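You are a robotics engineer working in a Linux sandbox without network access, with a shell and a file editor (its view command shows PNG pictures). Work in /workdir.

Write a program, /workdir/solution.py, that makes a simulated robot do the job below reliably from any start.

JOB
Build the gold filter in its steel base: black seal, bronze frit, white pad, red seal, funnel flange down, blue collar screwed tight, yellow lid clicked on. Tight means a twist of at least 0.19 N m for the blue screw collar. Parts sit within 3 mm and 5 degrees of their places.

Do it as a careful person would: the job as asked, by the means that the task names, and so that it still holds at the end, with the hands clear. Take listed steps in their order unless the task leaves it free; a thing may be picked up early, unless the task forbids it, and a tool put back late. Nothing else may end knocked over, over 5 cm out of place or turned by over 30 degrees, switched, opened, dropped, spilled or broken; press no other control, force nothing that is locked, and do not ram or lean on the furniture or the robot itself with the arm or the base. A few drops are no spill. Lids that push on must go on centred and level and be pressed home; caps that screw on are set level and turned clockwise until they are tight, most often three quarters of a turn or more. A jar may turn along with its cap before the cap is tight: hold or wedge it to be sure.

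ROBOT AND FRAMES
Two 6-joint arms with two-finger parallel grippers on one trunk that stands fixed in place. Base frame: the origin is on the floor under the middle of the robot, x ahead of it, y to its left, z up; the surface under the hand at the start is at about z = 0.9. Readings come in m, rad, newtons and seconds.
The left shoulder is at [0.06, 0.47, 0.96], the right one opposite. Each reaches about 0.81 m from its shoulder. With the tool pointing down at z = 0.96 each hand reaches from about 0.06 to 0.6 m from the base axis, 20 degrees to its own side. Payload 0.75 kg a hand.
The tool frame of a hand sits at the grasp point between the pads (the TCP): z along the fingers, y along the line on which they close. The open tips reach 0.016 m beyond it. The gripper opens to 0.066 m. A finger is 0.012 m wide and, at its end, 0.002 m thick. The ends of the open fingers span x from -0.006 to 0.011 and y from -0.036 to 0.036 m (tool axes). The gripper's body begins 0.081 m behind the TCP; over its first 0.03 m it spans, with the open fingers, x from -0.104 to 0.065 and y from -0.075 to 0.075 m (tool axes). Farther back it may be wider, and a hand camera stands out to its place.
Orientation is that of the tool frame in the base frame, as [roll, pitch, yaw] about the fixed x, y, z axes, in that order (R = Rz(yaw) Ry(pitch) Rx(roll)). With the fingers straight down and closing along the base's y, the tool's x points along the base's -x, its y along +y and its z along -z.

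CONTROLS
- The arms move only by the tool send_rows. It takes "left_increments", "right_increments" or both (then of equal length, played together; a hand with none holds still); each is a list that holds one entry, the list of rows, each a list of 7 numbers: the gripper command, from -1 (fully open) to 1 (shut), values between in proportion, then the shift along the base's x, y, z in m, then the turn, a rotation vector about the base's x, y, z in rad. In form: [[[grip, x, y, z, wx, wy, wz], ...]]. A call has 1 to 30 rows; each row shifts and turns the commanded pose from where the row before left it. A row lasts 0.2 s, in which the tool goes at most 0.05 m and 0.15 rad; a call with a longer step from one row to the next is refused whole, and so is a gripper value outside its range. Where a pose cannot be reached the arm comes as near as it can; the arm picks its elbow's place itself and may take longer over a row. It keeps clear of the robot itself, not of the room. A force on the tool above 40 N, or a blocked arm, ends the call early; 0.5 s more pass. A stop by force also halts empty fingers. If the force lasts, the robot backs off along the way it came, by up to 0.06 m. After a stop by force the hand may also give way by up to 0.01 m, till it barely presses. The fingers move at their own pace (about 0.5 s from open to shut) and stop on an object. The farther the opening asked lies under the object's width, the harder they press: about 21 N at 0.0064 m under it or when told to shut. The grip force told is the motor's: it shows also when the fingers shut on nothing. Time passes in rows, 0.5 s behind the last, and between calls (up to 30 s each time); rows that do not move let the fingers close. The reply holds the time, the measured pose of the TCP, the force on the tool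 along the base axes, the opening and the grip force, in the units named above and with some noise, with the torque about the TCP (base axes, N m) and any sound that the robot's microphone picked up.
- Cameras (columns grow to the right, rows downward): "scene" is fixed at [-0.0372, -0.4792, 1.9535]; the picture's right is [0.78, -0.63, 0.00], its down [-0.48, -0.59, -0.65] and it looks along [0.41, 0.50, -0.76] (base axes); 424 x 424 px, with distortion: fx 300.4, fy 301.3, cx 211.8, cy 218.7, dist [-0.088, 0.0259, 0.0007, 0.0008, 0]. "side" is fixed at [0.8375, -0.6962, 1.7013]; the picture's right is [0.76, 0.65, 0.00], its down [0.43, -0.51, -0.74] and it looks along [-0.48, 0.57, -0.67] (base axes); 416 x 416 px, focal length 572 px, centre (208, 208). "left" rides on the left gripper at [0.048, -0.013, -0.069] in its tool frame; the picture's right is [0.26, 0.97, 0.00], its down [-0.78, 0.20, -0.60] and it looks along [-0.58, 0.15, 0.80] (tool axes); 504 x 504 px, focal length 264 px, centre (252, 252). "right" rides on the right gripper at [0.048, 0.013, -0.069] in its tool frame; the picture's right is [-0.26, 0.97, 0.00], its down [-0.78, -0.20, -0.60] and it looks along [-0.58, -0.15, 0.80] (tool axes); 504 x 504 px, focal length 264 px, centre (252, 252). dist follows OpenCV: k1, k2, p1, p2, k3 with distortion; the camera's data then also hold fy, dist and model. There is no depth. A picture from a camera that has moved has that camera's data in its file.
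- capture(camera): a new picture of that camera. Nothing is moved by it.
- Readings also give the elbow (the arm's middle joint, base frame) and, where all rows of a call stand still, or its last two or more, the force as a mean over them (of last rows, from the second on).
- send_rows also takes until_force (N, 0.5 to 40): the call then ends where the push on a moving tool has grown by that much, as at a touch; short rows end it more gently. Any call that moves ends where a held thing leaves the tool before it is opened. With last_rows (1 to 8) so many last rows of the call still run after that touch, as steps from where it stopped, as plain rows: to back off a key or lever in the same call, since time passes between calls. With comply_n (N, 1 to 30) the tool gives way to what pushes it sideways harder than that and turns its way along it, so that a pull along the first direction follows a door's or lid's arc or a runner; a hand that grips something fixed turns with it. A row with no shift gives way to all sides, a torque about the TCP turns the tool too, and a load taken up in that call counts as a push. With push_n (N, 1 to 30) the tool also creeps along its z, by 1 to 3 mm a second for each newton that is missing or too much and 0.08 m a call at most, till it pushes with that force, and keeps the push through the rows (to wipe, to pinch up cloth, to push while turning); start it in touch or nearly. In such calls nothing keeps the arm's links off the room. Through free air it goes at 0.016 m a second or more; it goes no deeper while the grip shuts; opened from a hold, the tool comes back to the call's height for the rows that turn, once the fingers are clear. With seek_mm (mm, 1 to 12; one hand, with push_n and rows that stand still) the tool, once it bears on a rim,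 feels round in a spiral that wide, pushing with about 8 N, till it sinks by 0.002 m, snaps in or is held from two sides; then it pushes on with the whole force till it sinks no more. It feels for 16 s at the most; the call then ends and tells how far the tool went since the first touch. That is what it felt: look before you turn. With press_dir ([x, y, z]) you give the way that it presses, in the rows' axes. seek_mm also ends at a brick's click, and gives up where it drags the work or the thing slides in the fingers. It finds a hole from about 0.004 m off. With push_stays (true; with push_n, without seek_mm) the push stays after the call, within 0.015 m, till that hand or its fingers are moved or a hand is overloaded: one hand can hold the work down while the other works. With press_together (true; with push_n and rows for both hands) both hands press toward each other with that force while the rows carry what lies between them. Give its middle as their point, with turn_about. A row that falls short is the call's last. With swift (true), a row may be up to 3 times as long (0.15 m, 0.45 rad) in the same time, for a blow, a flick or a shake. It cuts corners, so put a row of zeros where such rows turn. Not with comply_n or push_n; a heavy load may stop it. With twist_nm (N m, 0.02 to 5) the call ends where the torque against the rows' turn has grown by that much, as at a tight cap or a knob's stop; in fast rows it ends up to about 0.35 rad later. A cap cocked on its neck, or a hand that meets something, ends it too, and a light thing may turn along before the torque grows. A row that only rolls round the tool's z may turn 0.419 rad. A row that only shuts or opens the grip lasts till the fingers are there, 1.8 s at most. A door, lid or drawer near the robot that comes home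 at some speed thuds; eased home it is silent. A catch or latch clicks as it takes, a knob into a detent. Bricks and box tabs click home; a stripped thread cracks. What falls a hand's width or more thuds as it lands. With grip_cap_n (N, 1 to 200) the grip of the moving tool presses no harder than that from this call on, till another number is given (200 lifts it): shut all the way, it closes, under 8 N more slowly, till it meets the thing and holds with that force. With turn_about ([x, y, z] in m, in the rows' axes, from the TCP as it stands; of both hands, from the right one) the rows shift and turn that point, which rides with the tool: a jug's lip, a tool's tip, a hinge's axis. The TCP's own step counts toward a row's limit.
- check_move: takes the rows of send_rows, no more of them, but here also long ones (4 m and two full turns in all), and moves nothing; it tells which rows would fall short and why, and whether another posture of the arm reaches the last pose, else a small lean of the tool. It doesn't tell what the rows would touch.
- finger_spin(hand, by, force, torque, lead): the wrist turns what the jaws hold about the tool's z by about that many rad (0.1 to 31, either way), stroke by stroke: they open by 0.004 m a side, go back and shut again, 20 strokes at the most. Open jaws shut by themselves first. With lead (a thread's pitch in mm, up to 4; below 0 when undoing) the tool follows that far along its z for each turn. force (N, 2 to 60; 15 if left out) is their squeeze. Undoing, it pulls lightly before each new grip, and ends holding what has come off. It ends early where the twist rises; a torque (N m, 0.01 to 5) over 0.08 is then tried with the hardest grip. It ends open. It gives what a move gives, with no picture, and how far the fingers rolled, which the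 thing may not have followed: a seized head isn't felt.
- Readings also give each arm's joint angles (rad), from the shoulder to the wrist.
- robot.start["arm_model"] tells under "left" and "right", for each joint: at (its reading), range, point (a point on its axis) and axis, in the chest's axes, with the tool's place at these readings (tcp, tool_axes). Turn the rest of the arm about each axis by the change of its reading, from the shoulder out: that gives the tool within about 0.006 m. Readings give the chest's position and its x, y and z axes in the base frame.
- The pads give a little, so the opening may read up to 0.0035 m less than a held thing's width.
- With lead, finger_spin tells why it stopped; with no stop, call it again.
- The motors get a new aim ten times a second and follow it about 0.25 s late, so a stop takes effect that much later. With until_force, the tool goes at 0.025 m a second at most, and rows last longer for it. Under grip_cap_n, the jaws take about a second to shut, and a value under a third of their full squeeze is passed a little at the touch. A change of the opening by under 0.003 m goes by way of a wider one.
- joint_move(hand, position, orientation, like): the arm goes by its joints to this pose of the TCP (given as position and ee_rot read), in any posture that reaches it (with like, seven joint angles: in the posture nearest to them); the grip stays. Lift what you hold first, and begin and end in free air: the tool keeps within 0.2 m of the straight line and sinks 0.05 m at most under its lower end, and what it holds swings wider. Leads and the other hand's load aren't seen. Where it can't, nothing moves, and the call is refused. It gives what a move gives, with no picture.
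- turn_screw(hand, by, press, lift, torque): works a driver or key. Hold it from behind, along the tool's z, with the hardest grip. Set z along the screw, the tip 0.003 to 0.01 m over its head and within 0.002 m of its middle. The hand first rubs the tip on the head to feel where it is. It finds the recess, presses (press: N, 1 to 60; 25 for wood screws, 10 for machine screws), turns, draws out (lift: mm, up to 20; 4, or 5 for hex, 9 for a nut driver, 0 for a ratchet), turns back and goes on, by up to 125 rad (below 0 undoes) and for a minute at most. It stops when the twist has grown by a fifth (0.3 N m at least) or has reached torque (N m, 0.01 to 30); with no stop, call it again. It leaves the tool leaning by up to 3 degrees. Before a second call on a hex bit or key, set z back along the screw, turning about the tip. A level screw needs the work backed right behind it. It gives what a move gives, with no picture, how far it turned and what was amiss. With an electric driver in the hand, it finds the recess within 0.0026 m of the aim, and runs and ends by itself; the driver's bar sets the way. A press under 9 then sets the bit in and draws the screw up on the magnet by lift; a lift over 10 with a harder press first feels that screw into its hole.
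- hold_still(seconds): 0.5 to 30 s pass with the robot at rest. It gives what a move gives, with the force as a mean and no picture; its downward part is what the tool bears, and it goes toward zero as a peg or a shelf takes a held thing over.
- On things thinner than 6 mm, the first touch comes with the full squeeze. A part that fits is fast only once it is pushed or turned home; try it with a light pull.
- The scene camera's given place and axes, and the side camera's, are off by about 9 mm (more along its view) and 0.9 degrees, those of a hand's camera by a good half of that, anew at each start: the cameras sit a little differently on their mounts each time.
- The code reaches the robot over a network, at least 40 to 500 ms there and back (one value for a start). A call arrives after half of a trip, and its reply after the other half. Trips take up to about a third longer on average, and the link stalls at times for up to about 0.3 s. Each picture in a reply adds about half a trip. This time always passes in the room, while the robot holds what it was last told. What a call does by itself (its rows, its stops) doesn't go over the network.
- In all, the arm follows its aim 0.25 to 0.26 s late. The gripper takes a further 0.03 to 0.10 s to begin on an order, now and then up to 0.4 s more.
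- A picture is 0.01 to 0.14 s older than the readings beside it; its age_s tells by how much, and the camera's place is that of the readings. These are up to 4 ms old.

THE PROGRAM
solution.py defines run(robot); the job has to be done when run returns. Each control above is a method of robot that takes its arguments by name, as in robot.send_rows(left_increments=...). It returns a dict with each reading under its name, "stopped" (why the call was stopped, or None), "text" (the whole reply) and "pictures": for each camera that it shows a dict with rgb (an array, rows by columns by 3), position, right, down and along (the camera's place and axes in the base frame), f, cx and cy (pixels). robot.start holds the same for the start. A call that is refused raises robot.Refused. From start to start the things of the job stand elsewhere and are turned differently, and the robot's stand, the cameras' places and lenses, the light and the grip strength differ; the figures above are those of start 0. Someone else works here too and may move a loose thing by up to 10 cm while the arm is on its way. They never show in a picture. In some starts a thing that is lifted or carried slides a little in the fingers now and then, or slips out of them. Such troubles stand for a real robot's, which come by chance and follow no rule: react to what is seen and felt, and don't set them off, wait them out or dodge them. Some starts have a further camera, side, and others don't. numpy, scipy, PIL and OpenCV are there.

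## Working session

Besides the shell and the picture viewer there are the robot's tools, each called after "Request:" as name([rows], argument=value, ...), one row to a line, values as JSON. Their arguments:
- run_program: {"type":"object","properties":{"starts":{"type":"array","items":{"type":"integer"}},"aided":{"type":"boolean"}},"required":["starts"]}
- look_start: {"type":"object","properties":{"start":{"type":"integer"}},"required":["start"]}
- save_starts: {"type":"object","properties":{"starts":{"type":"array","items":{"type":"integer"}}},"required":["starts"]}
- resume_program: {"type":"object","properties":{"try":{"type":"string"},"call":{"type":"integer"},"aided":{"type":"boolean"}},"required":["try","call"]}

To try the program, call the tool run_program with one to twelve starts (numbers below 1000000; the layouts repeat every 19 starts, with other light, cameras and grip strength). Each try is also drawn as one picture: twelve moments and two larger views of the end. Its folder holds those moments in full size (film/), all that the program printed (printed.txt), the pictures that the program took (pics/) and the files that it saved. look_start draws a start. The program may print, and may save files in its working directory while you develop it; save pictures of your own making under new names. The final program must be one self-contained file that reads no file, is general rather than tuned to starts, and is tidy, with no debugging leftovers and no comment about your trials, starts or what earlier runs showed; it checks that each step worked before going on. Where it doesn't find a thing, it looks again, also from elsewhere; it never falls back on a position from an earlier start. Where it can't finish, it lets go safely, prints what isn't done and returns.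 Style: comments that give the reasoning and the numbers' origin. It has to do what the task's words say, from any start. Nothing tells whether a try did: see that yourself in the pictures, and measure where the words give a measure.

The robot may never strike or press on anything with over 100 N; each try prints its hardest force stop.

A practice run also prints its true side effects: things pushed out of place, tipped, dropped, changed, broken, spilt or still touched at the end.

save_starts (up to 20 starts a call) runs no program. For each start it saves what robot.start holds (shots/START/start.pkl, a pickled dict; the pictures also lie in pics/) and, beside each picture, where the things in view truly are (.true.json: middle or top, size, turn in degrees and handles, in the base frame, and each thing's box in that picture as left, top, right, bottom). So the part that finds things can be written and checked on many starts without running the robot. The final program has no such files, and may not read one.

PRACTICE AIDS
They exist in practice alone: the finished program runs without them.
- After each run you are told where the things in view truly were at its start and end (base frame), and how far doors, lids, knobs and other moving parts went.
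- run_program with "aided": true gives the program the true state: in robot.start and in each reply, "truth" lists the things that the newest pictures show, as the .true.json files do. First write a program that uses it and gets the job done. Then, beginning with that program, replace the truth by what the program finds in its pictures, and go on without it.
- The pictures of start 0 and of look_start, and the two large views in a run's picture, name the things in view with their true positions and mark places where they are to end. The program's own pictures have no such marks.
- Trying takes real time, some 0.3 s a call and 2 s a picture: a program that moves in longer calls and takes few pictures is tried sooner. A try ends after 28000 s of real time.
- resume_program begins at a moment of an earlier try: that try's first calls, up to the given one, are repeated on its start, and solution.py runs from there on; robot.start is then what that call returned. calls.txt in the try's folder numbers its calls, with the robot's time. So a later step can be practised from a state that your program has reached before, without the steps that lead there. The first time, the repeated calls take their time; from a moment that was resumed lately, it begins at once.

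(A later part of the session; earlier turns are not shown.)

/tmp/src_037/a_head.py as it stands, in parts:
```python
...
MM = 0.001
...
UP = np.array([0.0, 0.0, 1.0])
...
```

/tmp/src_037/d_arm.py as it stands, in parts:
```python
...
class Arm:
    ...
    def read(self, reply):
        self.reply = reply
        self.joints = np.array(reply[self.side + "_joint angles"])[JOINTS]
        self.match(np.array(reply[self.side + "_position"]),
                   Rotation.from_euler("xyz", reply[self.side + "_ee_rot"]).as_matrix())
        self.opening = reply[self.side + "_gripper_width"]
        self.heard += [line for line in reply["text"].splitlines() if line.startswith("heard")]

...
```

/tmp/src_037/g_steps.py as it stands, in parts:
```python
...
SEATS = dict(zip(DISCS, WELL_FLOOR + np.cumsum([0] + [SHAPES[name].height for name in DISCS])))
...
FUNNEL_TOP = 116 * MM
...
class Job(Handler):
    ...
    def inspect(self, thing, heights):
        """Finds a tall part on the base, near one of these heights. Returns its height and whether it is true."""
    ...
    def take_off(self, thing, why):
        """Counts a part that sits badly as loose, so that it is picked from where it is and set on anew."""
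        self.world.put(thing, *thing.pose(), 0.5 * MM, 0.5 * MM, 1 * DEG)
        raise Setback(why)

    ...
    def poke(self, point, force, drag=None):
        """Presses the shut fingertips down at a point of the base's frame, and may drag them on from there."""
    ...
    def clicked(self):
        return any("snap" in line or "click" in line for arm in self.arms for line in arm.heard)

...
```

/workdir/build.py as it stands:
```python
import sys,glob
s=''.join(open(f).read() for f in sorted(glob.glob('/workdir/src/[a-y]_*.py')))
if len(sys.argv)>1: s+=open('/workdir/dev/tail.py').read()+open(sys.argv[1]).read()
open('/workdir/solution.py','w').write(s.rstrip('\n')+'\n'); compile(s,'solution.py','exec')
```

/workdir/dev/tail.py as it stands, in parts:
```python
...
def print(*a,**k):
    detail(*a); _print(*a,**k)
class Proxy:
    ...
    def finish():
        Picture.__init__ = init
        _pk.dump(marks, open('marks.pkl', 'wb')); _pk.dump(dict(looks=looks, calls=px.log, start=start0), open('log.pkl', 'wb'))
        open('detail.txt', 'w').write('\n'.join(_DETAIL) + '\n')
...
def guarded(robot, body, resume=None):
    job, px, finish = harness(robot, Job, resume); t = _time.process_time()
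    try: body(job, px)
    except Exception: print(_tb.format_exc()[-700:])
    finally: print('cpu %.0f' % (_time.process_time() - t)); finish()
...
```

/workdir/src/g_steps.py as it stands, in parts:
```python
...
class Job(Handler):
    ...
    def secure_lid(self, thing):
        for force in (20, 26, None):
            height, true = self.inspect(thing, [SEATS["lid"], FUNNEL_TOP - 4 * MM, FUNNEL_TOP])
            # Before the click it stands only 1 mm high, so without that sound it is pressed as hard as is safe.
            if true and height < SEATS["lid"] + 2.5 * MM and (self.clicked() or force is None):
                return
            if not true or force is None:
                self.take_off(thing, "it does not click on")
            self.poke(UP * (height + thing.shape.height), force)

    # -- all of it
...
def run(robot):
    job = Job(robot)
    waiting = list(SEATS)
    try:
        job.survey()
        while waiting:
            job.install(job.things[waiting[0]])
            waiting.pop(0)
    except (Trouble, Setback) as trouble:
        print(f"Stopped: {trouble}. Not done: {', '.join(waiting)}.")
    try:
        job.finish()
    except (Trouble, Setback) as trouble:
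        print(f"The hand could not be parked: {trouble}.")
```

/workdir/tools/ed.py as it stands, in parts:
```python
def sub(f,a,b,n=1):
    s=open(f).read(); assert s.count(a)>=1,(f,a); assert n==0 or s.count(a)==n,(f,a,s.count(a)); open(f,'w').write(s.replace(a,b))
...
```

```bash
cd /workdir; sed -n 835,860p runs/038_start66/detail.txt | cut -c1-220; ls runs/038_start66; for d in runs/03[0-8]_start*; do echo "$d | $(grep heard $d/detail.txt | grep -i -E 'snap|click' | awk '{printf "%s %s %s / ", $1,$5,$6}') | $(grep ' lid ' $d/detail.txt | tail -1 | sed 's/.*TRUE//')"; done
```

```text
   [567] send_rows r 5  p [0.4851, -0.0086, 1.0407] F [-3.6, -5.1, -2.6] Mz 0.0 w 0.0462
   [568] send_rows r 5  p [0.4864, -0.008, 1.0417] F [-2.8, -3.5, -1.2] Mz 0.0 w 0.0462
   [569] send_rows r 5  p [0.4877, -0.0075, 1.0389] F [1.0, 0.9, 0.6] Mz 0.03 w 0.0462
  [570] L145 r base        view 0.21 sup 0.95 surp 0.4 [0.2 0.  0.3] [ 0. -0.]  TRUE [0.477, 0.004, 0.93] yaw 61.0 tilt 0
  [570] L145 r funnel      view 0.51 sup 0.81 surp 0.8 [ 0.1 -0.  -0.3] [-0. -0.] over [ 0.4 -0.5 56.7] 0.4 TRUE [ 0. -1. 56.] tilt 0
  [570] L145 r collar      view 0.42 sup 0.98 surp 0.3 [-0.1 -0.   0. ] [-0.  0.] over [-0.3 -0.3 50.8] 0.5 TRUE [ 0. -1. 50.] tilt 0
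  [570] L145 r lid         view 1.00 sup 0.94 surp 0.1 [-0.  0.  0.] [-0. -0.] over [  2.    0.  120.8] 0.1 TRUE [  1.  -1. 120.] tilt 0
  [570] L145 r lid         view 1.00 sup 0.94 surp 0.0 [0. 0. 0.] [0. 0.] over [  2.    0.  120.8] 0.1 TRUE [  1.  -1. 120.] tilt 0
   [571] send_rows r 5  p [0.4867, -0.008, 1.0378] F [-4.6, -5.6, -2.2] Mz 0.0 w 0.0462
  [572] L146 r base        view 0.22 sup 0.95 surp 0.7 [ 0.2 -0.2  0.2] [ 0. -0.]  TRUE [0.477, 0.004, 0.93] yaw 61.0 tilt 0
  [572] L146 r funnel      view 0.43 sup 0.81 surp 0.7 [ 0.1 -0.  -0.2] [-0. -0.] over [ 0.4 -0.5 56.7] 0.4 TRUE [ 0. -1. 56.] tilt 0
  [572] L146 r collar      view 0.44 sup 0.99 surp 0.2 [ 0.  0. -0.] [-0. -0.] over [-0.3 -0.3 50.8] 0.6 TRUE [ 0. -1. 50.] tilt 0
  [572] L146 r lid         view 1.00 sup 0.95 surp 0.1 [0. 0. 0.] [0. 0.] over [  0.9  -0.8 119.9] 0.5 TRUE [  0.  -2. 119.] tilt 0
  [572] L146 r lid         view 1.00 sup 0.95 surp 0.0 [0. 0. 0.] [0.1 0. ] over [  0.9  -0.8 119.9] 0.5 TRUE [  0.  -2. 119.] tilt 0
   [573] send_rows r 4  p [0.4866, -0.0077, 1.0313] F [4.0, 5.4, 1.4] Mz -0.02 w 0.0462
  [574] L147 r base        view 0.31 sup 0.90 surp 0.4 [-0.  -0.   0.1] [ 0. -0.]  TRUE [0.477, 0.004, 0.93] yaw 61.0 tilt 0
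  [574] L147 r funnel      view 0.34 sup 0.90 surp 0.3 [ 0.  -0.  -0.1] [ 0. -0.] over [ 0.4 -0.4 56.7] 0.4 TRUE [ 0. -1. 56.] tilt 0
  [574] L147 r collar      view 0.49 sup 0.99 surp 0.3 [-0. -0.  0.] [-0.  0.] over [-0.3 -0.3 50.8] 0.6 TRUE [ 0. -1. 50.] tilt 0
  [574] L147 r lid         view 1.00 sup 0.95 surp 0.1 [-0.  0. -0.] [0. 0.] over [  0.7  -0.4 113.2] 0.6 TRUE [  0.  -1. 113.] tilt 0
  [574] L147 r lid         view 1.00 sup 0.95 surp 0.0 [-0.  0. -0.] [0. 0.] over [  0.7  -0.4 113.2] 0.6 TRUE [  0.  -1. 113.] tilt 0
   [575] send_rows r 8 {'push_n': 12} p [0.4875, -0.007, 1.0271] F [2.1, 2.2, 10.4] Mz 0.0 w 0.0462
LET GO lid [  1.6   1.3 109.5] 2.1
   [576] send_rows r 1  p [0.4869, -0.0073, 1.0274] F [-2.8, -3.1, -1.8] Mz -0.01 w 0.066 heard: snap
MARK 'secure lid' call 576 t 1074.3 {}
   [577] send_rows r 7  p [0.4774, -0.0185, 1.0615] F [3.0, 2.4, -1.1] Mz -0.03 w 0.066
  [578] L148 r base        view 0.25 sup 0.96 surp 0.3 [-0.1  0.1 -0.1] [0. 0.]  TRUE [0.477, 0.004, 0.93] yaw 61.0 tilt 0
calls.txt
detail.txt
film
film.png
log.pkl
marks.pkl
pics
printed.txt
solution.py
runs/030_start11 | [465] {'push_n': 8, /  |  [  1.   0. 108.] tilt 0
runs/030_start12 |  | 
runs/030_start14 | [335] {'push_n': 12} /  |  [  0.  -0. 108.] tilt 0
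runs/030_start15 |  | 
runs/030_start18 | [356] {'push_n': 8, /  |  [  1.  -1. 108.] tilt 0
runs/030_start29 |  | 
runs/030_start35 | [427] {'push_n': 20} /  |  [  0.   0. 108.] tilt 0
runs/030_start36 | [420] {'push_n': 12} /  |  [ -0.   1. 108.] tilt 0
runs/030_start46 |  | 
runs/031_start12 | [437] {'push_n': 12} /  |  [ -0.  -0. 108.] tilt 0
runs/031_start15 | [349] {'push_n': 8, /  |  [  1.   0. 108.] tilt 0
runs/031_start29 | [423] {'push_n': 12} /  |  [ -0.  -0. 108.] tilt 0
runs/031_start30 | [404] {'push_n': 12} /  |  [ -0.   1. 108.] tilt 0
runs/031_start31 | [383] {'push_n': 12} /  |  [  0.   1. 108.] tilt 0
runs/031_start33 | [350] {'push_n': 12} /  |  [  1.  -0. 108.] tilt 0
runs/031_start46 | [338] {'push_n': 8, /  |  [  0.   0. 108.] tilt 0
runs/032_start11 |  |  [0.417, -0.33, 0.906] yaw 110.0 tilt 0
runs/032_start12 |  |  [0.478, -0.109, 0.906] yaw -3.0 tilt 0
runs/032_start29 |  |  [0.41, -0.193, 0.906] yaw -63.0 tilt 0
runs/032_start31 |  |  [0.478, -0.109, 0.906] yaw -3.0 tilt 0
runs/032_start33 |  |  [0.498, -0.24, 0.906] yaw 41.0 tilt 0
runs/033_start29 |  |  [0.41, -0.193, 0.906] yaw -63.0 tilt 0
runs/033_start31 |  |  [0.478, -0.109, 0.906] yaw -3.0 tilt 0
runs/033_start33 |  |  [0.498, -0.24, 0.906] yaw 41.0 tilt 0
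runs/033_start35 |  |  [0.346, -0.188, 0.906] yaw 115.0 tilt 0
runs/034_start18 |  |  [0.455, -0.001, 0.906] yaw 67.0 tilt 0
runs/034_start29 |  |  [0.41, -0.193, 0.906] yaw -63.0 tilt 0
runs/034_start31 |  |  [0.478, -0.109, 0.906] yaw -3.0 tilt 0
runs/034_start35 |  |  [0.346, -0.188, 0.906] yaw 115.0 tilt 0
runs/035_start39 |  |  [-317.  -37.  -67.] tilt 0
runs/035_start40 |  |  [  0.  -1. 131.] tilt 0
runs/035_start41 |  |  [-351.   26.  -67.] tilt 0
runs/035_start42 |  | TROUBLE the lid could not be put in place
runs/035_start43 |  |  [124. -56.  -0.] tilt 0
runs/035_start44 |  |  [  92. -145.   -0.] tilt 180
runs/036_start47 | [419] {'push_n': 20} /  |  [ -1.   1. 108.] tilt 0
runs/036_start48 | [336] {'push_n': 12} /  |  [  1.   0. 108.] tilt 0
runs/036_start49 | [456] {'push_n': 8, /  |  [ -0.   0. 108.] tilt 0
runs/036_start50 | [351] p [0.3325, /  |  [  0.   0. 108.] tilt 0
runs/036_start51 | [396] {'push_n': 12} /  |  [ -0.  -0. 108.] tilt 0
runs/036_start52 | [347] {'push_n': 20} /  |  [ -0.  -0. 108.] tilt 0
runs/036_start53 | [327] {'push_n': 8, /  |  [  0.   0. 108.] tilt 0
runs/036_start54 |  |  [0.346, -0.188, 0.906] yaw 115.0 tilt 0
runs/037_start54 | [368] {'push_n': 12} /  |  [ -0.   0. 108.] tilt 0
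runs/037_start55 | [395] {'push_n': 8, /  |  [  0.   0. 108.] tilt 0
runs/037_start56 | [400] {'push_n': 12} /  |  [  0.  -0. 108.] tilt 0
runs/037_start57 | [346] {'push_n': 8, /  |  [  1.  -0. 108.] tilt 0
runs/037_start58 | [382] {'push_n': 12} /  |  [ -0.   1. 108.] tilt 0
runs/037_start59 |  | Stopped: the lid could not be put in place. Not done: lid.
runs/037_start60 | [376] {'push_n': 20} /  |  [  1.   0. 108.] tilt 0
runs/037_start61 | [359] {'push_n': 8, /  |  [  0.   0. 108.] tilt 0
runs/038_start59 | [520] {'push_n': 8, /  |  [ -0.  -0. 108.] tilt 0
runs/038_start62 |  |  [0.471, -0.274, 0.906] yaw -20.0 tilt 0
runs/038_start63 |  |  [0.393, -0.267, 0.906] yaw 52.0 tilt 0
runs/038_start64 | [645] {'push_n': 12} /  |  [  0.  -0. 108.] tilt 0
runs/038_start65 |  |  [0.36, -0.275, 0.906] yaw -141.0 tilt 0
runs/038_start66 | [576] p [0.4869, /  |  [  0.  -1. 109.] tilt 0grep: runs/030_start12/detail.txt: No such file or directory
grep: runs/030_start12/detail.txt: No such file or directory
grep: runs/030_start15/detail.txt: No such file or directory
grep: runs/030_start15/detail.txt: No such file or directory
grep: runs/030_start29/detail.txt: No such file or directory
grep: runs/030_start29/detail.txt: No such file or directory
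grep: runs/030_start46/detail.txt: No such file or directory
grep: runs/030_start46/detail.txt: No such file or directory
```

```bash
cd /workdir; cat runs/038_start66/printed.txt | tail -30; tail -5 runs/038_start66/calls.txt; grep -B6 -A3 "heard: snap" runs/036_start50/detail.txt | cut -c1-200;  grep -B3 -A3 "heard: snap" runs/036_start47/detail.txt | cut -c1-200; grep -h heard runs/03*/detail.txt | sed 's/.*heard/heard/' | sort | uniq -c
```

```text
DROP black seal [0.34 0.21 0.95] -> ([0.333, 0.209, 0.915], 29)
black seal: staged; trying again
STUDY black seal 27 29
DROP bronze frit [0.41 0.16 0.95] -> ([0.401, 0.161, 0.917], 0)
bronze frit: staged; trying again
STUDY bronze frit 0 0
DROP white pad [0.38 0.26 0.94] -> ([0.376, 0.255, 0.916], 0)
white pad: staged; trying again
STUDY white pad 3 0
DROP red seal [0.45 0.23 0.95] -> ([0.436, 0.231, 0.916], 0)
red seal: staged; trying again
STUDY red seal 1 0
DROP funnel [0.35 0.06 0.94] -> ([0.341, 0.059, 0.93], 0)
funnel: staged; trying again
collar: the hand is up against something; trying again
DROP collar [ 0.52 -0.12  0.93] -> ([0.511, -0.114, 0.91], 0)
collar: staged; trying again
STUDY collar 0 0
collar: turned by 729 degrees, twist 0.52 N m
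DROP lid [ 0.38 -0.16  0.94] -> ([0.373, -0.155, 0.906], 0)
lid: staged; trying again
STUDY lid 1 0
cpu 44
577 1076.8 s send_rows
578 1077.3 s capture
579 1079.0 s send_rows
580 1080.6 s send_rows
581 1084.8 s send_rows
  [349] L91 r funnel      view 0.33 sup 0.86 surp 2.0 [ 0.3  0.1 -0.1] [-0.3  0. ] over [-0.3 -0.4 57.6] 0.2 TRUE [ 0.  0. 56.] tilt 1
  [349] L91 r collar      view 0.50 sup 0.95 surp 1.5 [-0.3 -0.  -0.1] [-0. -0.] over [-0.4 -0.3 52. ] 0.4 TRUE [ 0.  0. 50.] tilt 0
  [349] L91 r lid         view 0.72 sup 0.99 surp 0.8 [-0.  -0.   0.4] [-0.  -0.3] over [  0.5   0.6 111. ] 4.1 TRUE [  1.   1. 110.] tilt 3
  [349] L91 r lid         view 0.72 sup 0.99 surp 0.2 [-0.  -0.1  0.5] [-0.  -0.3] over [  0.5   0.6 111. ] 4.1 TRUE [  1.   1. 110.] tilt 3
   [350] send_rows r 8 {'push_n': 12} p [0.3335, -0.0722, 1.0303] F [-2.5, -3.8, 14.0] Mz -0.01 w 0.0461
LET GO lid [  1.8   1.7 110.8] 2.3
   [351] send_rows r 1  p [0.3325, -0.073, 1.0292] F [-1.0, -1.5, -0.5] Mz 0.02 w 0.0659 heard: snap
MARK 'secure lid' call 351 t 517.5 {}
   [352] send_rows r 7  p [0.3278, -0.0814, 1.0669] F [0.1, 0.4, -3.3] Mz 0.0 w 0.0659
  [353] L92 r base        view 0.51 sup 0.84 surp 0.2 [ 0.1 -0.2  0.1] [-0.  0.]  TRUE [0.346, -0.079, 0.93] yaw -90.0 tilt 0
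   [416] send_rows r 4  p [0.4865, -0.0056, 1.0372] F [7.5, 7.9, 2.0] Mz -0.01 w 0.0
   [417] send_rows r 6  p [0.4852, -0.0068, 1.0454] F [3.8, 5.2, 0.6] Mz 0.03 w 0.0
   [418] send_rows r 4  p [0.485, -0.0079, 1.0373] F [7.8, 8.6, 1.2] Mz -0.01 w 0.0
   [419] send_rows r 10 {'push_n': 20} p [0.4855, -0.0076, 1.0349] F [2.4, 1.4, 16.8] Mz 0.02 w 0.0 heard: snap
   [420] send_rows r 5  p [0.4839, -0.0078, 1.0414] F [-5.6, -5.9, -2.5] Mz 0.05 w 0.0
   [421] send_rows r 1  p [0.484, -0.0077, 1.0415] F [-0.5, 0.7, 0.5] Mz -0.04 w 0.0656
   [422] send_rows r 7  p [0.4762, -0.0158, 1.069] F [0.8, 0.9, -2.3] Mz 0.0 w 0.0656
     19 heard: snap
      3 heard: snap stopped in row 5 (left hand): it sank and bears again, or is held from two sides; the commanded pose is now the measured one
      7 heard: snap stopped in row 5 (right hand): it sank and bears again, or is held from two sides; the commanded pose is now the measured one
     28 heard: thud
      1 heard: thud stopped in row 11 (right hand): the held thing left the tool; the commanded pose is now the measured one
      1 heard: thud stopped in row 6 (right hand): the held thing left the tool; the commanded pose is now the measured one
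      1 heard: thud, thud
```

```bash
cd /workdir; cat tools/ed.py; python - <<'E'
exec(open('/workdir/tools/ed.py').read())
sub(G,'''        for force in (20, 26, None):
            height, true = self.inspect(thing, [SEATS["lid"], FUNNEL_TOP - 4 * MM, FUNNEL_TOP])
            # Before the click it stands only 1 mm high, so without that sound it is pressed as hard as is safe.
            if true and height < SEATS["lid"] + 2.5 * MM and (self.clicked() or force is None):
                return
            if not true or force is None:
                self.take_off(thing, "it does not click on")
            self.poke(UP * (height + thing.shape.height), force)
''','''        """The last millimetre does not show, so the lid is always pressed home, and harder if no click was heard."""
        def height_of_lid():
            height, true = self.inspect(thing, [SEATS["lid"], FUNNEL_TOP - 4 * MM, FUNNEL_TOP])
            if not true:
                self.take_off(thing, "it sits askew")
            return height

        height = height_of_lid()
        for force in (20, 26):
            self.poke(UP * (height + thing.shape.height), force)
            height = height_of_lid()
            if self.clicked():
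                break
        if height > SEATS["lid"] + 2.5 * MM:
            self.take_off(thing, "it does not click on")
''')
sub(G,'''    except (Trouble, Setback) as trouble:
        print(f"Stopped: {trouble}. Not done: {', '.join(waiting)}.")
    try:
        job.finish()
    except (Trouble, Setback) as trouble:
''','''    except Exception as trouble:         # whatever it was, the hands still have to let go and get clear
        print(f"Stopped: {trouble}. Not done: {', '.join(waiting)}.")
    try:
        job.finish()
    except (Trouble, Setback) as trouble:
''')
E
python - <<'E'
s=open('/workdir/dev/all.py').read()
print(s)
E
python build.py dev/all.py
```

```text
def sub(f,a,b,n=1):
    s=open(f).read(); assert s.count(a)>=1,(f,a); assert n==0 or s.count(a)==n,(f,a,s.count(a)); open(f,'w').write(s.replace(a,b))
H='/workdir/src/a_head.py'; B='/workdir/src/b_shapes.py'; V='/workdir/src/c_vision.py'; W='/workdir/src/e_world.py'; J='/workdir/src/f_job.py'; G='/workdir/src/g_steps.py'; A='/workdir/src/d_arm.py'
_run = run
def run(robot):
    def body(job, px):
        cls = globals()['Job']; globals()['Job'] = lambda r: job
        try: _run(px)
        finally: globals()['Job'] = cls
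    guarded(robot, body)
```

```bash
cd /workdir; cat > dev/all.py <<'E'
_run = run
def run(robot):
    def body(job, px):
        cls = globals()['Job']; globals()['Job'] = lambda r: job
        def logged(fn):
            def g(*a):
                try: return fn(*a)
                except (Trouble, Setback): raise
                except Exception: print(_tb.format_exc()[-900:]); raise
            return g
        job.install, job.survey = logged(job.install), logged(job.survey)
        try: _run(px)
        finally: globals()['Job'] = cls
    guarded(robot, body)
E
python build.py dev/all.py
```

```text
(no output)
```

Request:
run_program(starts=[67,68,69,70,71,72,73,74], aided=true)

```text
start 67: the program ran to its end; ended at 659 s after 387 calls; force stops 0; side effects: none; picture: runs/039_start67/film.png
truly, at the start (base frame, m): steel filter base middle [0.341, -0.081, 0.93], turned -80.0 degrees; black seal middle [0.365, 0.062, 0.916], turned -97.0 degrees; bronze frit middle [0.436, 0.053, 0.917], turned -97.0 degrees; white filter pad middle [0.374, 0.134, 0.916], turned -97.0 degrees; red seal middle [0.446, 0.124, 0.916], turned -97.0 degrees; clear filter funnel middle [0.281, -0.21, 0.93], turned -19.0 degrees; blue screw collar middle [0.312, -0.305, 0.91], turned 135.0 degrees; yellow funnel lid middle [0.41, -0.193, 0.906], turned -63.0 degrees; disc rest middle [0.405, 0.093, 0.907], turned -97.0 degrees; hood light switch middle [0.459, 0.25, 1.3], turned to 14.0 degrees (shut -14.0, open 14.0); waste bottle cap middle [0.665, 0.015, 1.064], turned -90.0 degrees; waste bottle middle [0.665, 0.015, 0.986], turned -90.0 degrees; memory module middle [0.612, -0.345, 0.905], turned -85.0 degrees; wash bottle middle [0.676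, 0.124, 1.005], turned -30.0 degrees; short stir bar middle [0.674, -0.135, 0.908], turned -82.0 degrees
truly, at the end (base frame, m): steel filter base middle [0.341, -0.081, 0.93], turned -81.0 degrees; black seal middle [0.33, -0.083, 0.945], turned -103.0 degrees; bronze frit middle [0.33, -0.083, 0.949], turned -114.0 degrees; white filter pad middle [0.33, -0.082, 0.952], turned -117.0 degrees; red seal middle [0.33, -0.083, 0.955], turned -169.0 degrees; clear filter funnel middle [0.33, -0.082, 0.986], turned -14.0 degrees; blue screw collar middle [0.33, -0.083, 0.96], turned 155.0 degrees; yellow funnel lid middle [0.33, -0.082, 1.014], turned -46.0 degrees; hood light switch middle [0.459, 0.25, 1.3], turned to 14.0 degrees (shut -14.0, open 14.0); disc rest middle [0.407, 0.092, 0.907], turned -97.0 degrees; memory module middle [0.612, -0.345, 0.905], turned -85.0 degrees
truly, parts that move: hood light switch turns from -14 (shut) to 14 (open) degrees: 14 at the start, 14 to 14 on the way, 14 at the end; right waste cupboard door turns from 0 (shut) to 108 (open) degrees: 0 at the start, 0 to 0 on the way, 0 at the end
red seal: it slipped out of the fingers; trying again
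WELL red seal L49 6.6 0.96 ('TRUE', array([-0., -0., 53.]), 0)
SLID funnel call 194 [ 2.5 -0.2 -6.1] 1
collar: turned by 719 degrees, twist 0.44 N m
cpu 27

start 68: the program ran to its end; ended at 891 s after 593 calls; force stops 0; side effects: none; picture: runs/039_start68/film.png
truly, at the start (base frame, m): steel filter base middle [0.427, -0.023, 0.93], turned -87.0 degrees; black seal middle [0.404, 0.131, 0.916], turned -100.0 degrees; bronze frit middle [0.475, 0.118, 0.917], turned -100.0 degrees; white filter pad middle [0.417, 0.201, 0.916], turned -100.0 degrees; red seal middle [0.488, 0.189, 0.916], turned -100.0 degrees; clear filter funnel middle [0.407, -0.136, 0.93], turned -14.0 degrees; blue screw collar middle [0.517, -0.169, 0.91], turned -89.0 degrees; yellow funnel lid middle [0.417, -0.33, 0.906], turned 110.0 degrees; disc rest middle [0.446, 0.16, 0.907], turned -100.0 degrees; hood light switch middle [0.559, 0.3, 1.3], turned to 14.0 degrees (shut -14.0, open 14.0)
truly, at the end (base frame, m): steel filter base middle [0.426, -0.026, 0.93], turned -90.0 degrees; white filter pad middle [0.415, -0.026, 0.952], turned -119.0 degrees; red seal middle [0.416, -0.026, 0.955], turned -124.0 degrees; clear filter funnel middle [0.416, -0.026, 0.986], turned -10.0 degrees; blue screw collar middle [0.415, -0.026, 0.96], turned -78.0 degrees; yellow funnel lid middle [0.416, -0.026, 1.014], turned 131.0 degrees; hood light switch middle [0.559, 0.3, 1.3], turned to 14.0 degrees (shut -14.0, open 14.0); disc rest middle [0.446, 0.16, 0.907], turned -100.0 degrees
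truly, parts that move: hood light switch turns from -14 (shut) to 14 (open) degrees: 14 at the start, 14 to 14 on the way, 14 at the end; left waste cupboard door turns from 0 (shut) to 108 (open) degrees: 0 at the start, 0 to 0 on the way, 0 at the end
bronze frit: it slipped out of the fingers; trying again
collar: turned by 721 degrees, twist 0.57 N m
SLID lid call 534 [2.1 0.1 4.2] 2
cpu 36

start 69: the program ran to its end; ended at 563 s after 359 calls; force stops 0; side effects: none; picture: runs/039_start69/film.png
truly, at the start (base frame, m): steel filter base middle [0.346, -0.078, 0.93], turned -89.0 degrees; black seal middle [0.286, 0.115, 0.916], turned -121.0 degrees; bronze frit middle [0.347, 0.077, 0.917], turned -121.0 degrees; white filter pad middle [0.324, 0.176, 0.916], turned -121.0 degrees; red seal middle [0.385, 0.138, 0.916], turned -121.0 degrees; clear filter funnel middle [0.467, 0.078, 0.93], turned 81.0 degrees; blue screw collar middle [0.423, -0.202, 0.91], turned 124.0 degrees; yellow funnel lid middle [0.478, -0.109, 0.906], turned -3.0 degrees; disc rest middle [0.335, 0.126, 0.907], turned -121.0 degrees; hood light switch middle [0.459, 0.3, 1.3], turned to 14.0 degrees (shut -14.0, open 14.0); waste bottle cap middle [0.665, 0.065, 1.064], turned -90.0 degrees; waste bottle middle [0.665, 0.065, 0.986], turned -90.0 degrees; memory module middle [0.612, -0.295, 0.905], turned -85.0 degrees
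truly, at the end (base frame, m): steel filter base middle [0.344, -0.08, 0.93], turned -93.0 degrees; white filter pad middle [0.333, -0.079, 0.952], turned -148.0 degrees; red seal middle [0.333, -0.079, 0.955], turned -139.0 degrees; clear filter funnel middle [0.334, -0.079, 0.986], turned 56.0 degrees; blue screw collar middle [0.333, -0.08, 0.96], turned 124.0 degrees; yellow funnel lid middle [0.334, -0.079, 1.014], turned 11.0 degrees; hood light switch middle [0.459, 0.3, 1.3], turned to 14.0 degrees (shut -14.0, open 14.0); disc rest middle [0.335, 0.126, 0.907], turned -122.0 degrees; memory module middle [0.612, -0.295, 0.905], turned -85.0 degrees
truly, parts that move: hood light switch turns from -14 (shut) to 14 (open) degrees: 14 at the start, 14 to 14 on the way, 14 at the end; left waste cupboard door turns from 0 (shut) to 108 (open) degrees: 0 at the start, 0 to 0 on the way, 0 at the end
collar: turned by 743 degrees, twist 0.64 N m
cpu 22

start 70: the program ran to its end; ended at 660 s after 393 calls; force stops 0; side effects: none; picture: runs/039_start70/film.png
truly, at the start (base frame, m): steel filter base middle [0.451, -0.103, 0.93], turned 156.0 degrees; black seal middle [0.281, 0.071, 0.916], turned -105.0 degrees; bronze frit middle [0.35, 0.053, 0.917], turned -105.0 degrees; white filter pad middle [0.3, 0.141, 0.916], turned -105.0 degrees; red seal middle [0.369, 0.122, 0.916], turned -105.0 degrees; clear filter funnel middle [0.298, -0.07, 0.93], turned 96.0 degrees; blue screw collar middle [0.407, -0.326, 0.91], turned 178.0 degrees; yellow funnel lid middle [0.472, 0.029, 0.906], turned -74.0 degrees; hood light switch middle [0.459, 0.25, 1.3], turned to 14.0 degrees (shut -14.0, open 14.0); disc rest middle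 [0.325, 0.097, 0.907], turned -105.0 degrees; waste bottle cap middle [0.665, 0.015, 1.064], turned -90.0 degrees; memory module middle [0.612, -0.345, 0.905], turned -85.0 degrees; waste bottle middle [0.665, 0.015, 0.986], turned -90.0 degrees; short stir bar middle [0.674, -0.135, 0.908], turned -82.0 degrees
truly, at the end (base frame, m): steel filter base middle [0.453, -0.103, 0.93], turned 151.0 degrees; black seal middle [0.459, -0.093, 0.945], turned -135.0 degrees; bronze frit middle [0.459, -0.093, 0.949], turned -126.0 degrees; white filter pad middle [0.458, -0.093, 0.952], turned -138.0 degrees; red seal middle [0.458, -0.092, 0.955], turned -131.0 degrees; clear filter funnel middle [0.459, -0.093, 0.986], turned 72.0 degrees; blue screw collar middle [0.458, -0.093, 0.96], turned -166.0 degrees; yellow funnel lid middle [0.459, -0.093, 1.014], turned -88.0 degrees; hood light switch middle [0.459, 0.25, 1.3], turned to 14.0 degrees (shut -14.0, open 14.0); disc rest middle [0.325, 0.097, 0.907], turned -105.0 degrees
truly, parts that move: hood light switch turns from -14 (shut) to 14 (open) degrees: 14 at the start, 14 to 14 on the way, 14 at the end; left waste cupboard door turns from 0 (shut) to 108 (open) degrees: 0 at the start, 0 to 0 on the way, 0 at the end
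collar: turned by 720 degrees, twist 0.78 N m
lid: the base is not where it was; trying again
SLID lid call 360 [ 5.  -0.1  2.5] 4
SLID lid call 373 [-0.2 -0.  -1.3] 7
cpu 33

start 71: the program ran to its end; ended at 823 s after 544 calls; force stops 0; side effects: none; picture: runs/039_start71/film.png
truly, at the start (base frame, m): steel filter base middle [0.377, -0.102, 0.93], turned 14.0 degrees; black seal middle [0.346, 0.041, 0.916], turned -97.0 degrees; bronze frit middle [0.418, 0.032, 0.917], turned -97.0 degrees; white filter pad middle [0.355, 0.113, 0.916], turned -97.0 degrees; red seal middle [0.427, 0.103, 0.916], turned -97.0 degrees; clear filter funnel middle [0.304, -0.321, 0.93], turned -153.0 degrees; blue screw collar middle [0.313, -0.233, 0.91], turned -104.0 degrees; yellow funnel lid middle [0.498, -0.24, 0.906], turned 41.0 degrees; disc rest middle [0.386, 0.072, 0.907], turned -97.0 degrees; hood light switch middle [0.459, 0.25, 1.3], turned to 14.0 degrees (shut -14.0, open 14.0); waste bottle cap middle [0.665, 0.015, 1.064], turned -90.0 degrees; waste bottle middle [0.665, 0.015, 0.986], turned -90.0 degrees; memory module middle [0.612, -0.345, 0.905], turned -85.0 degrees; wash bottle middle [0.676, 0.125, 1.005], turned -30.0 degrees; intake tray middle [0.645, -0.35, 0.916], turned -86.0 degrees; short stir bar middle [0.674, -0.135, 0.908], turned -82.0 degrees
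truly, at the end (base frame, m): steel filter base middle [0.383, -0.101, 0.93], turned 13.0 degrees; black seal middle [0.385, -0.111, 0.945], turned -114.0 degrees; bronze frit middle [0.386, -0.111, 0.949], turned -105.0 degrees; white filter pad middle [0.384, -0.111, 0.952], turned -117.0 degrees; red seal middle [0.385, -0.112, 0.955], turned -112.0 degrees; clear filter funnel middle [0.385, -0.111, 0.986], turned -146.0 degrees; blue screw collar middle [0.385, -0.111, 0.96], turned -83.0 degrees; yellow funnel lid middle [0.385, -0.111, 1.014], turned 89.0 degrees; hood light switch middle [0.459, 0.25, 1.3], turned to 14.0 degrees (shut -14.0, open 14.0); disc rest middle [0.386, 0.072, 0.907], turned -97.0 degrees
truly, parts that move: hood light switch turns from -14 (shut) to 14 (open) degrees: 14 at the start, 14 to 14 on the way, 14 at the end
SLID funnel call 182 [ 5.8  0.4 -3.6] 8
SLID funnel call 184 [ 3.7 -0.4 -3.1] 6
SLID funnel call 191 [ 3.   0.3 -1.2] 8
collar: turned by 720 degrees, twist 0.44 N m
lid: it sits askew; trying again
lid: it sits askew; trying again
lid: it is not where it was; trying again
lid: it is not where it was; trying again
lid: it is not where it was; trying again
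lid: it is not where it was; trying again
lid: it is not where it was; trying again
lid: it is not where it was; trying again
Stopped: the lid could not be put in place. Not done: lid.
cpu 44

start 72: the program ran to its end; ended at 664 s after 421 calls; force stops 0; side effects: none; picture: runs/039_start72/film.png
truly, at the start (base frame, m): steel filter base middle [0.389, -0.08, 0.93], turned -121.0 degrees; black seal middle [0.341, 0.088, 0.916], turned -84.0 degrees; bronze frit middle [0.413, 0.096, 0.917], turned -84.0 degrees; white filter pad middle [0.333, 0.16, 0.916], turned -84.0 degrees; red seal middle [0.405, 0.168, 0.916], turned -84.0 degrees; clear filter funnel middle [0.378, -0.212, 0.93], turned 13.0 degrees; blue screw collar middle [0.521, -0.216, 0.91], turned 57.0 degrees; yellow funnel lid middle [0.499, 0.057, 0.906], turned -87.0 degrees; disc rest middle [0.373, 0.128, 0.907], turned -84.0 degrees; hood light switch middle [0.509, 0.3, 1.3], turned to 14.0 degrees (shut -14.0, open 14.0)
truly, at the end (base frame, m): steel filter base middle [0.388, -0.083, 0.93], turned -124.0 degrees; bronze frit middle [0.379, -0.077, 0.949], turned -99.0 degrees; white filter pad middle [0.378, -0.077, 0.952], turned -89.0 degrees; red seal middle [0.378, -0.077, 0.955], turned -107.0 degrees; clear filter funnel middle [0.379, -0.077, 0.986], turned 18.0 degrees; blue screw collar middle [0.379, -0.077, 0.96], turned 62.0 degrees; yellow funnel lid middle [0.379, -0.077, 1.014], turned -72.0 degrees; hood light switch middle [0.509, 0.3, 1.3], turned to 14.0 degrees (shut -14.0, open 14.0); disc rest middle [0.373, 0.128, 0.907], turned -84.0 degrees
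truly, parts that move: hood light switch turns from -14 (shut) to 14 (open) degrees: 14 at the start, 14 to 14 on the way, 14 at the end; left waste cupboard door turns from 0 (shut) to 108 (open) degrees: 0 at the start, 0 to 0 on the way, 0 at the end
SLID white pad call 100 [ 2.1 -0.   3.7] 3
collar: turned by 737 degrees, twist 0.65 N m
lid: the hand is up against something; trying again
cpu 24

start 73: the program ran to its end; ended at 713 s after 442 calls; force stops 0; side effects: none; picture: runs/039_start73/film.png
truly, at the start (base frame, m): steel filter base middle [0.469, -0.046, 0.93], turned 96.0 degrees; black seal middle [0.365, 0.063, 0.916], turned -89.0 degrees; bronze frit middle [0.437, 0.064, 0.917], turned -89.0 degrees; white filter pad middle [0.364, 0.135, 0.916], turned -89.0 degrees; red seal middle [0.436, 0.136, 0.916], turned -89.0 degrees; clear filter funnel middle [0.355, -0.034, 0.93], turned -145.0 degrees; blue screw collar middle [0.475, -0.177, 0.91], turned 59.0 degrees; yellow funnel lid middle [0.346, -0.188, 0.906], turned 115.0 degrees; disc rest middle [0.401, 0.099, 0.907], turned -89.0 degrees; hood light switch middle [0.509, 0.3, 1.3], turned to 14.0 degrees (shut -14.0, open 14.0); memory module middle [0.662, -0.295, 0.905], turned -85.0 degrees; waste bottle cap middle [0.715, 0.065, 1.064], turned -90.0 degrees
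truly, at the end (base frame, m): steel filter base middle [0.466, -0.049, 0.93], turned 92.0 degrees; white filter pad middle [0.477, -0.049, 0.952], turned -100.0 degrees; red seal middle [0.477, -0.048, 0.955], turned -100.0 degrees; clear filter funnel middle [0.477, -0.048, 0.986], turned -158.0 degrees; blue screw collar middle [0.477, -0.048, 0.96], turned 52.0 degrees; yellow funnel lid middle [0.477, -0.048, 1.014], turned 115.0 degrees; hood light switch middle [0.509, 0.3, 1.3], turned to 14.0 degrees (shut -14.0, open 14.0); disc rest middle [0.401, 0.099, 0.907], turned -89.0 degrees
truly, parts that move: hood light switch turns from -14 (shut) to 14 (open) degrees: 14 at the start, 14 to 14 on the way, 14 at the end; left waste cupboard door turns from 0 (shut) to 108 (open) degrees: 0 at the start, 0 to 0 on the way, 0 at the end
collar: turned by 741 degrees, twist 0.60 N m
SLID lid call 426 [ 0.6 -0.  -0.6] 7
cpu 25

start 74: the program ran to its end; ended at 649 s after 426 calls; force stops 0; side effects: none; picture: runs/039_start74/film.png
truly, at the start (base frame, m): steel filter base middle [0.393, 0.023, 0.93], turned -84.0 degrees; black seal middle [0.433, 0.133, 0.916], turned -77.0 degrees; bronze frit middle [0.503, 0.15, 0.917], turned -77.0 degrees; white filter pad middle [0.416, 0.203, 0.916], turned -77.0 degrees; red seal middle [0.486, 0.22, 0.916], turned -77.0 degrees; clear filter funnel middle [0.354, -0.117, 0.93], turned -66.0 degrees; blue screw collar middle [0.475, -0.285, 0.91], turned -139.0 degrees; yellow funnel lid middle [0.437, -0.162, 0.906], turned -76.0 degrees; disc rest middle [0.459, 0.176, 0.907], turned -77.0 degrees
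truly, at the end (base frame, m): steel filter base middle [0.393, 0.024, 0.93], turned -85.0 degrees; bronze frit middle [0.383, 0.023, 0.949], turned -95.0 degrees; white filter pad middle [0.383, 0.023, 0.952], turned -96.0 degrees; red seal middle [0.383, 0.023, 0.955], turned -134.0 degrees; clear filter funnel middle [0.382, 0.023, 0.986], turned -61.0 degrees; blue screw collar middle [0.382, 0.023, 0.96], turned -123.0 degrees; yellow funnel lid middle [0.382, 0.023, 1.014], turned -27.0 degrees; hood light switch middle [0.509, 0.35, 1.3], turned to 14.0 degrees (shut -14.0, open 14.0); disc rest middle [0.459, 0.176, 0.907], turned -77.0 degrees; steel thumb nut middle [0.38, -0.748, 0.982], turned -90.0 degrees
truly, parts that move: hood light switch turns from -14 (shut) to 14 (open) degrees: 14 at the start, 14 to 14 on the way, 14 at the end; left waste cupboard door turns from 0 (shut) to 108 (open) degrees: 0 at the start, 0 to 0 on the way, 0 at the end
collar: turned by 738 degrees, twist 0.45 N m
lid: the hand is up against something; trying again
cpu 27
```

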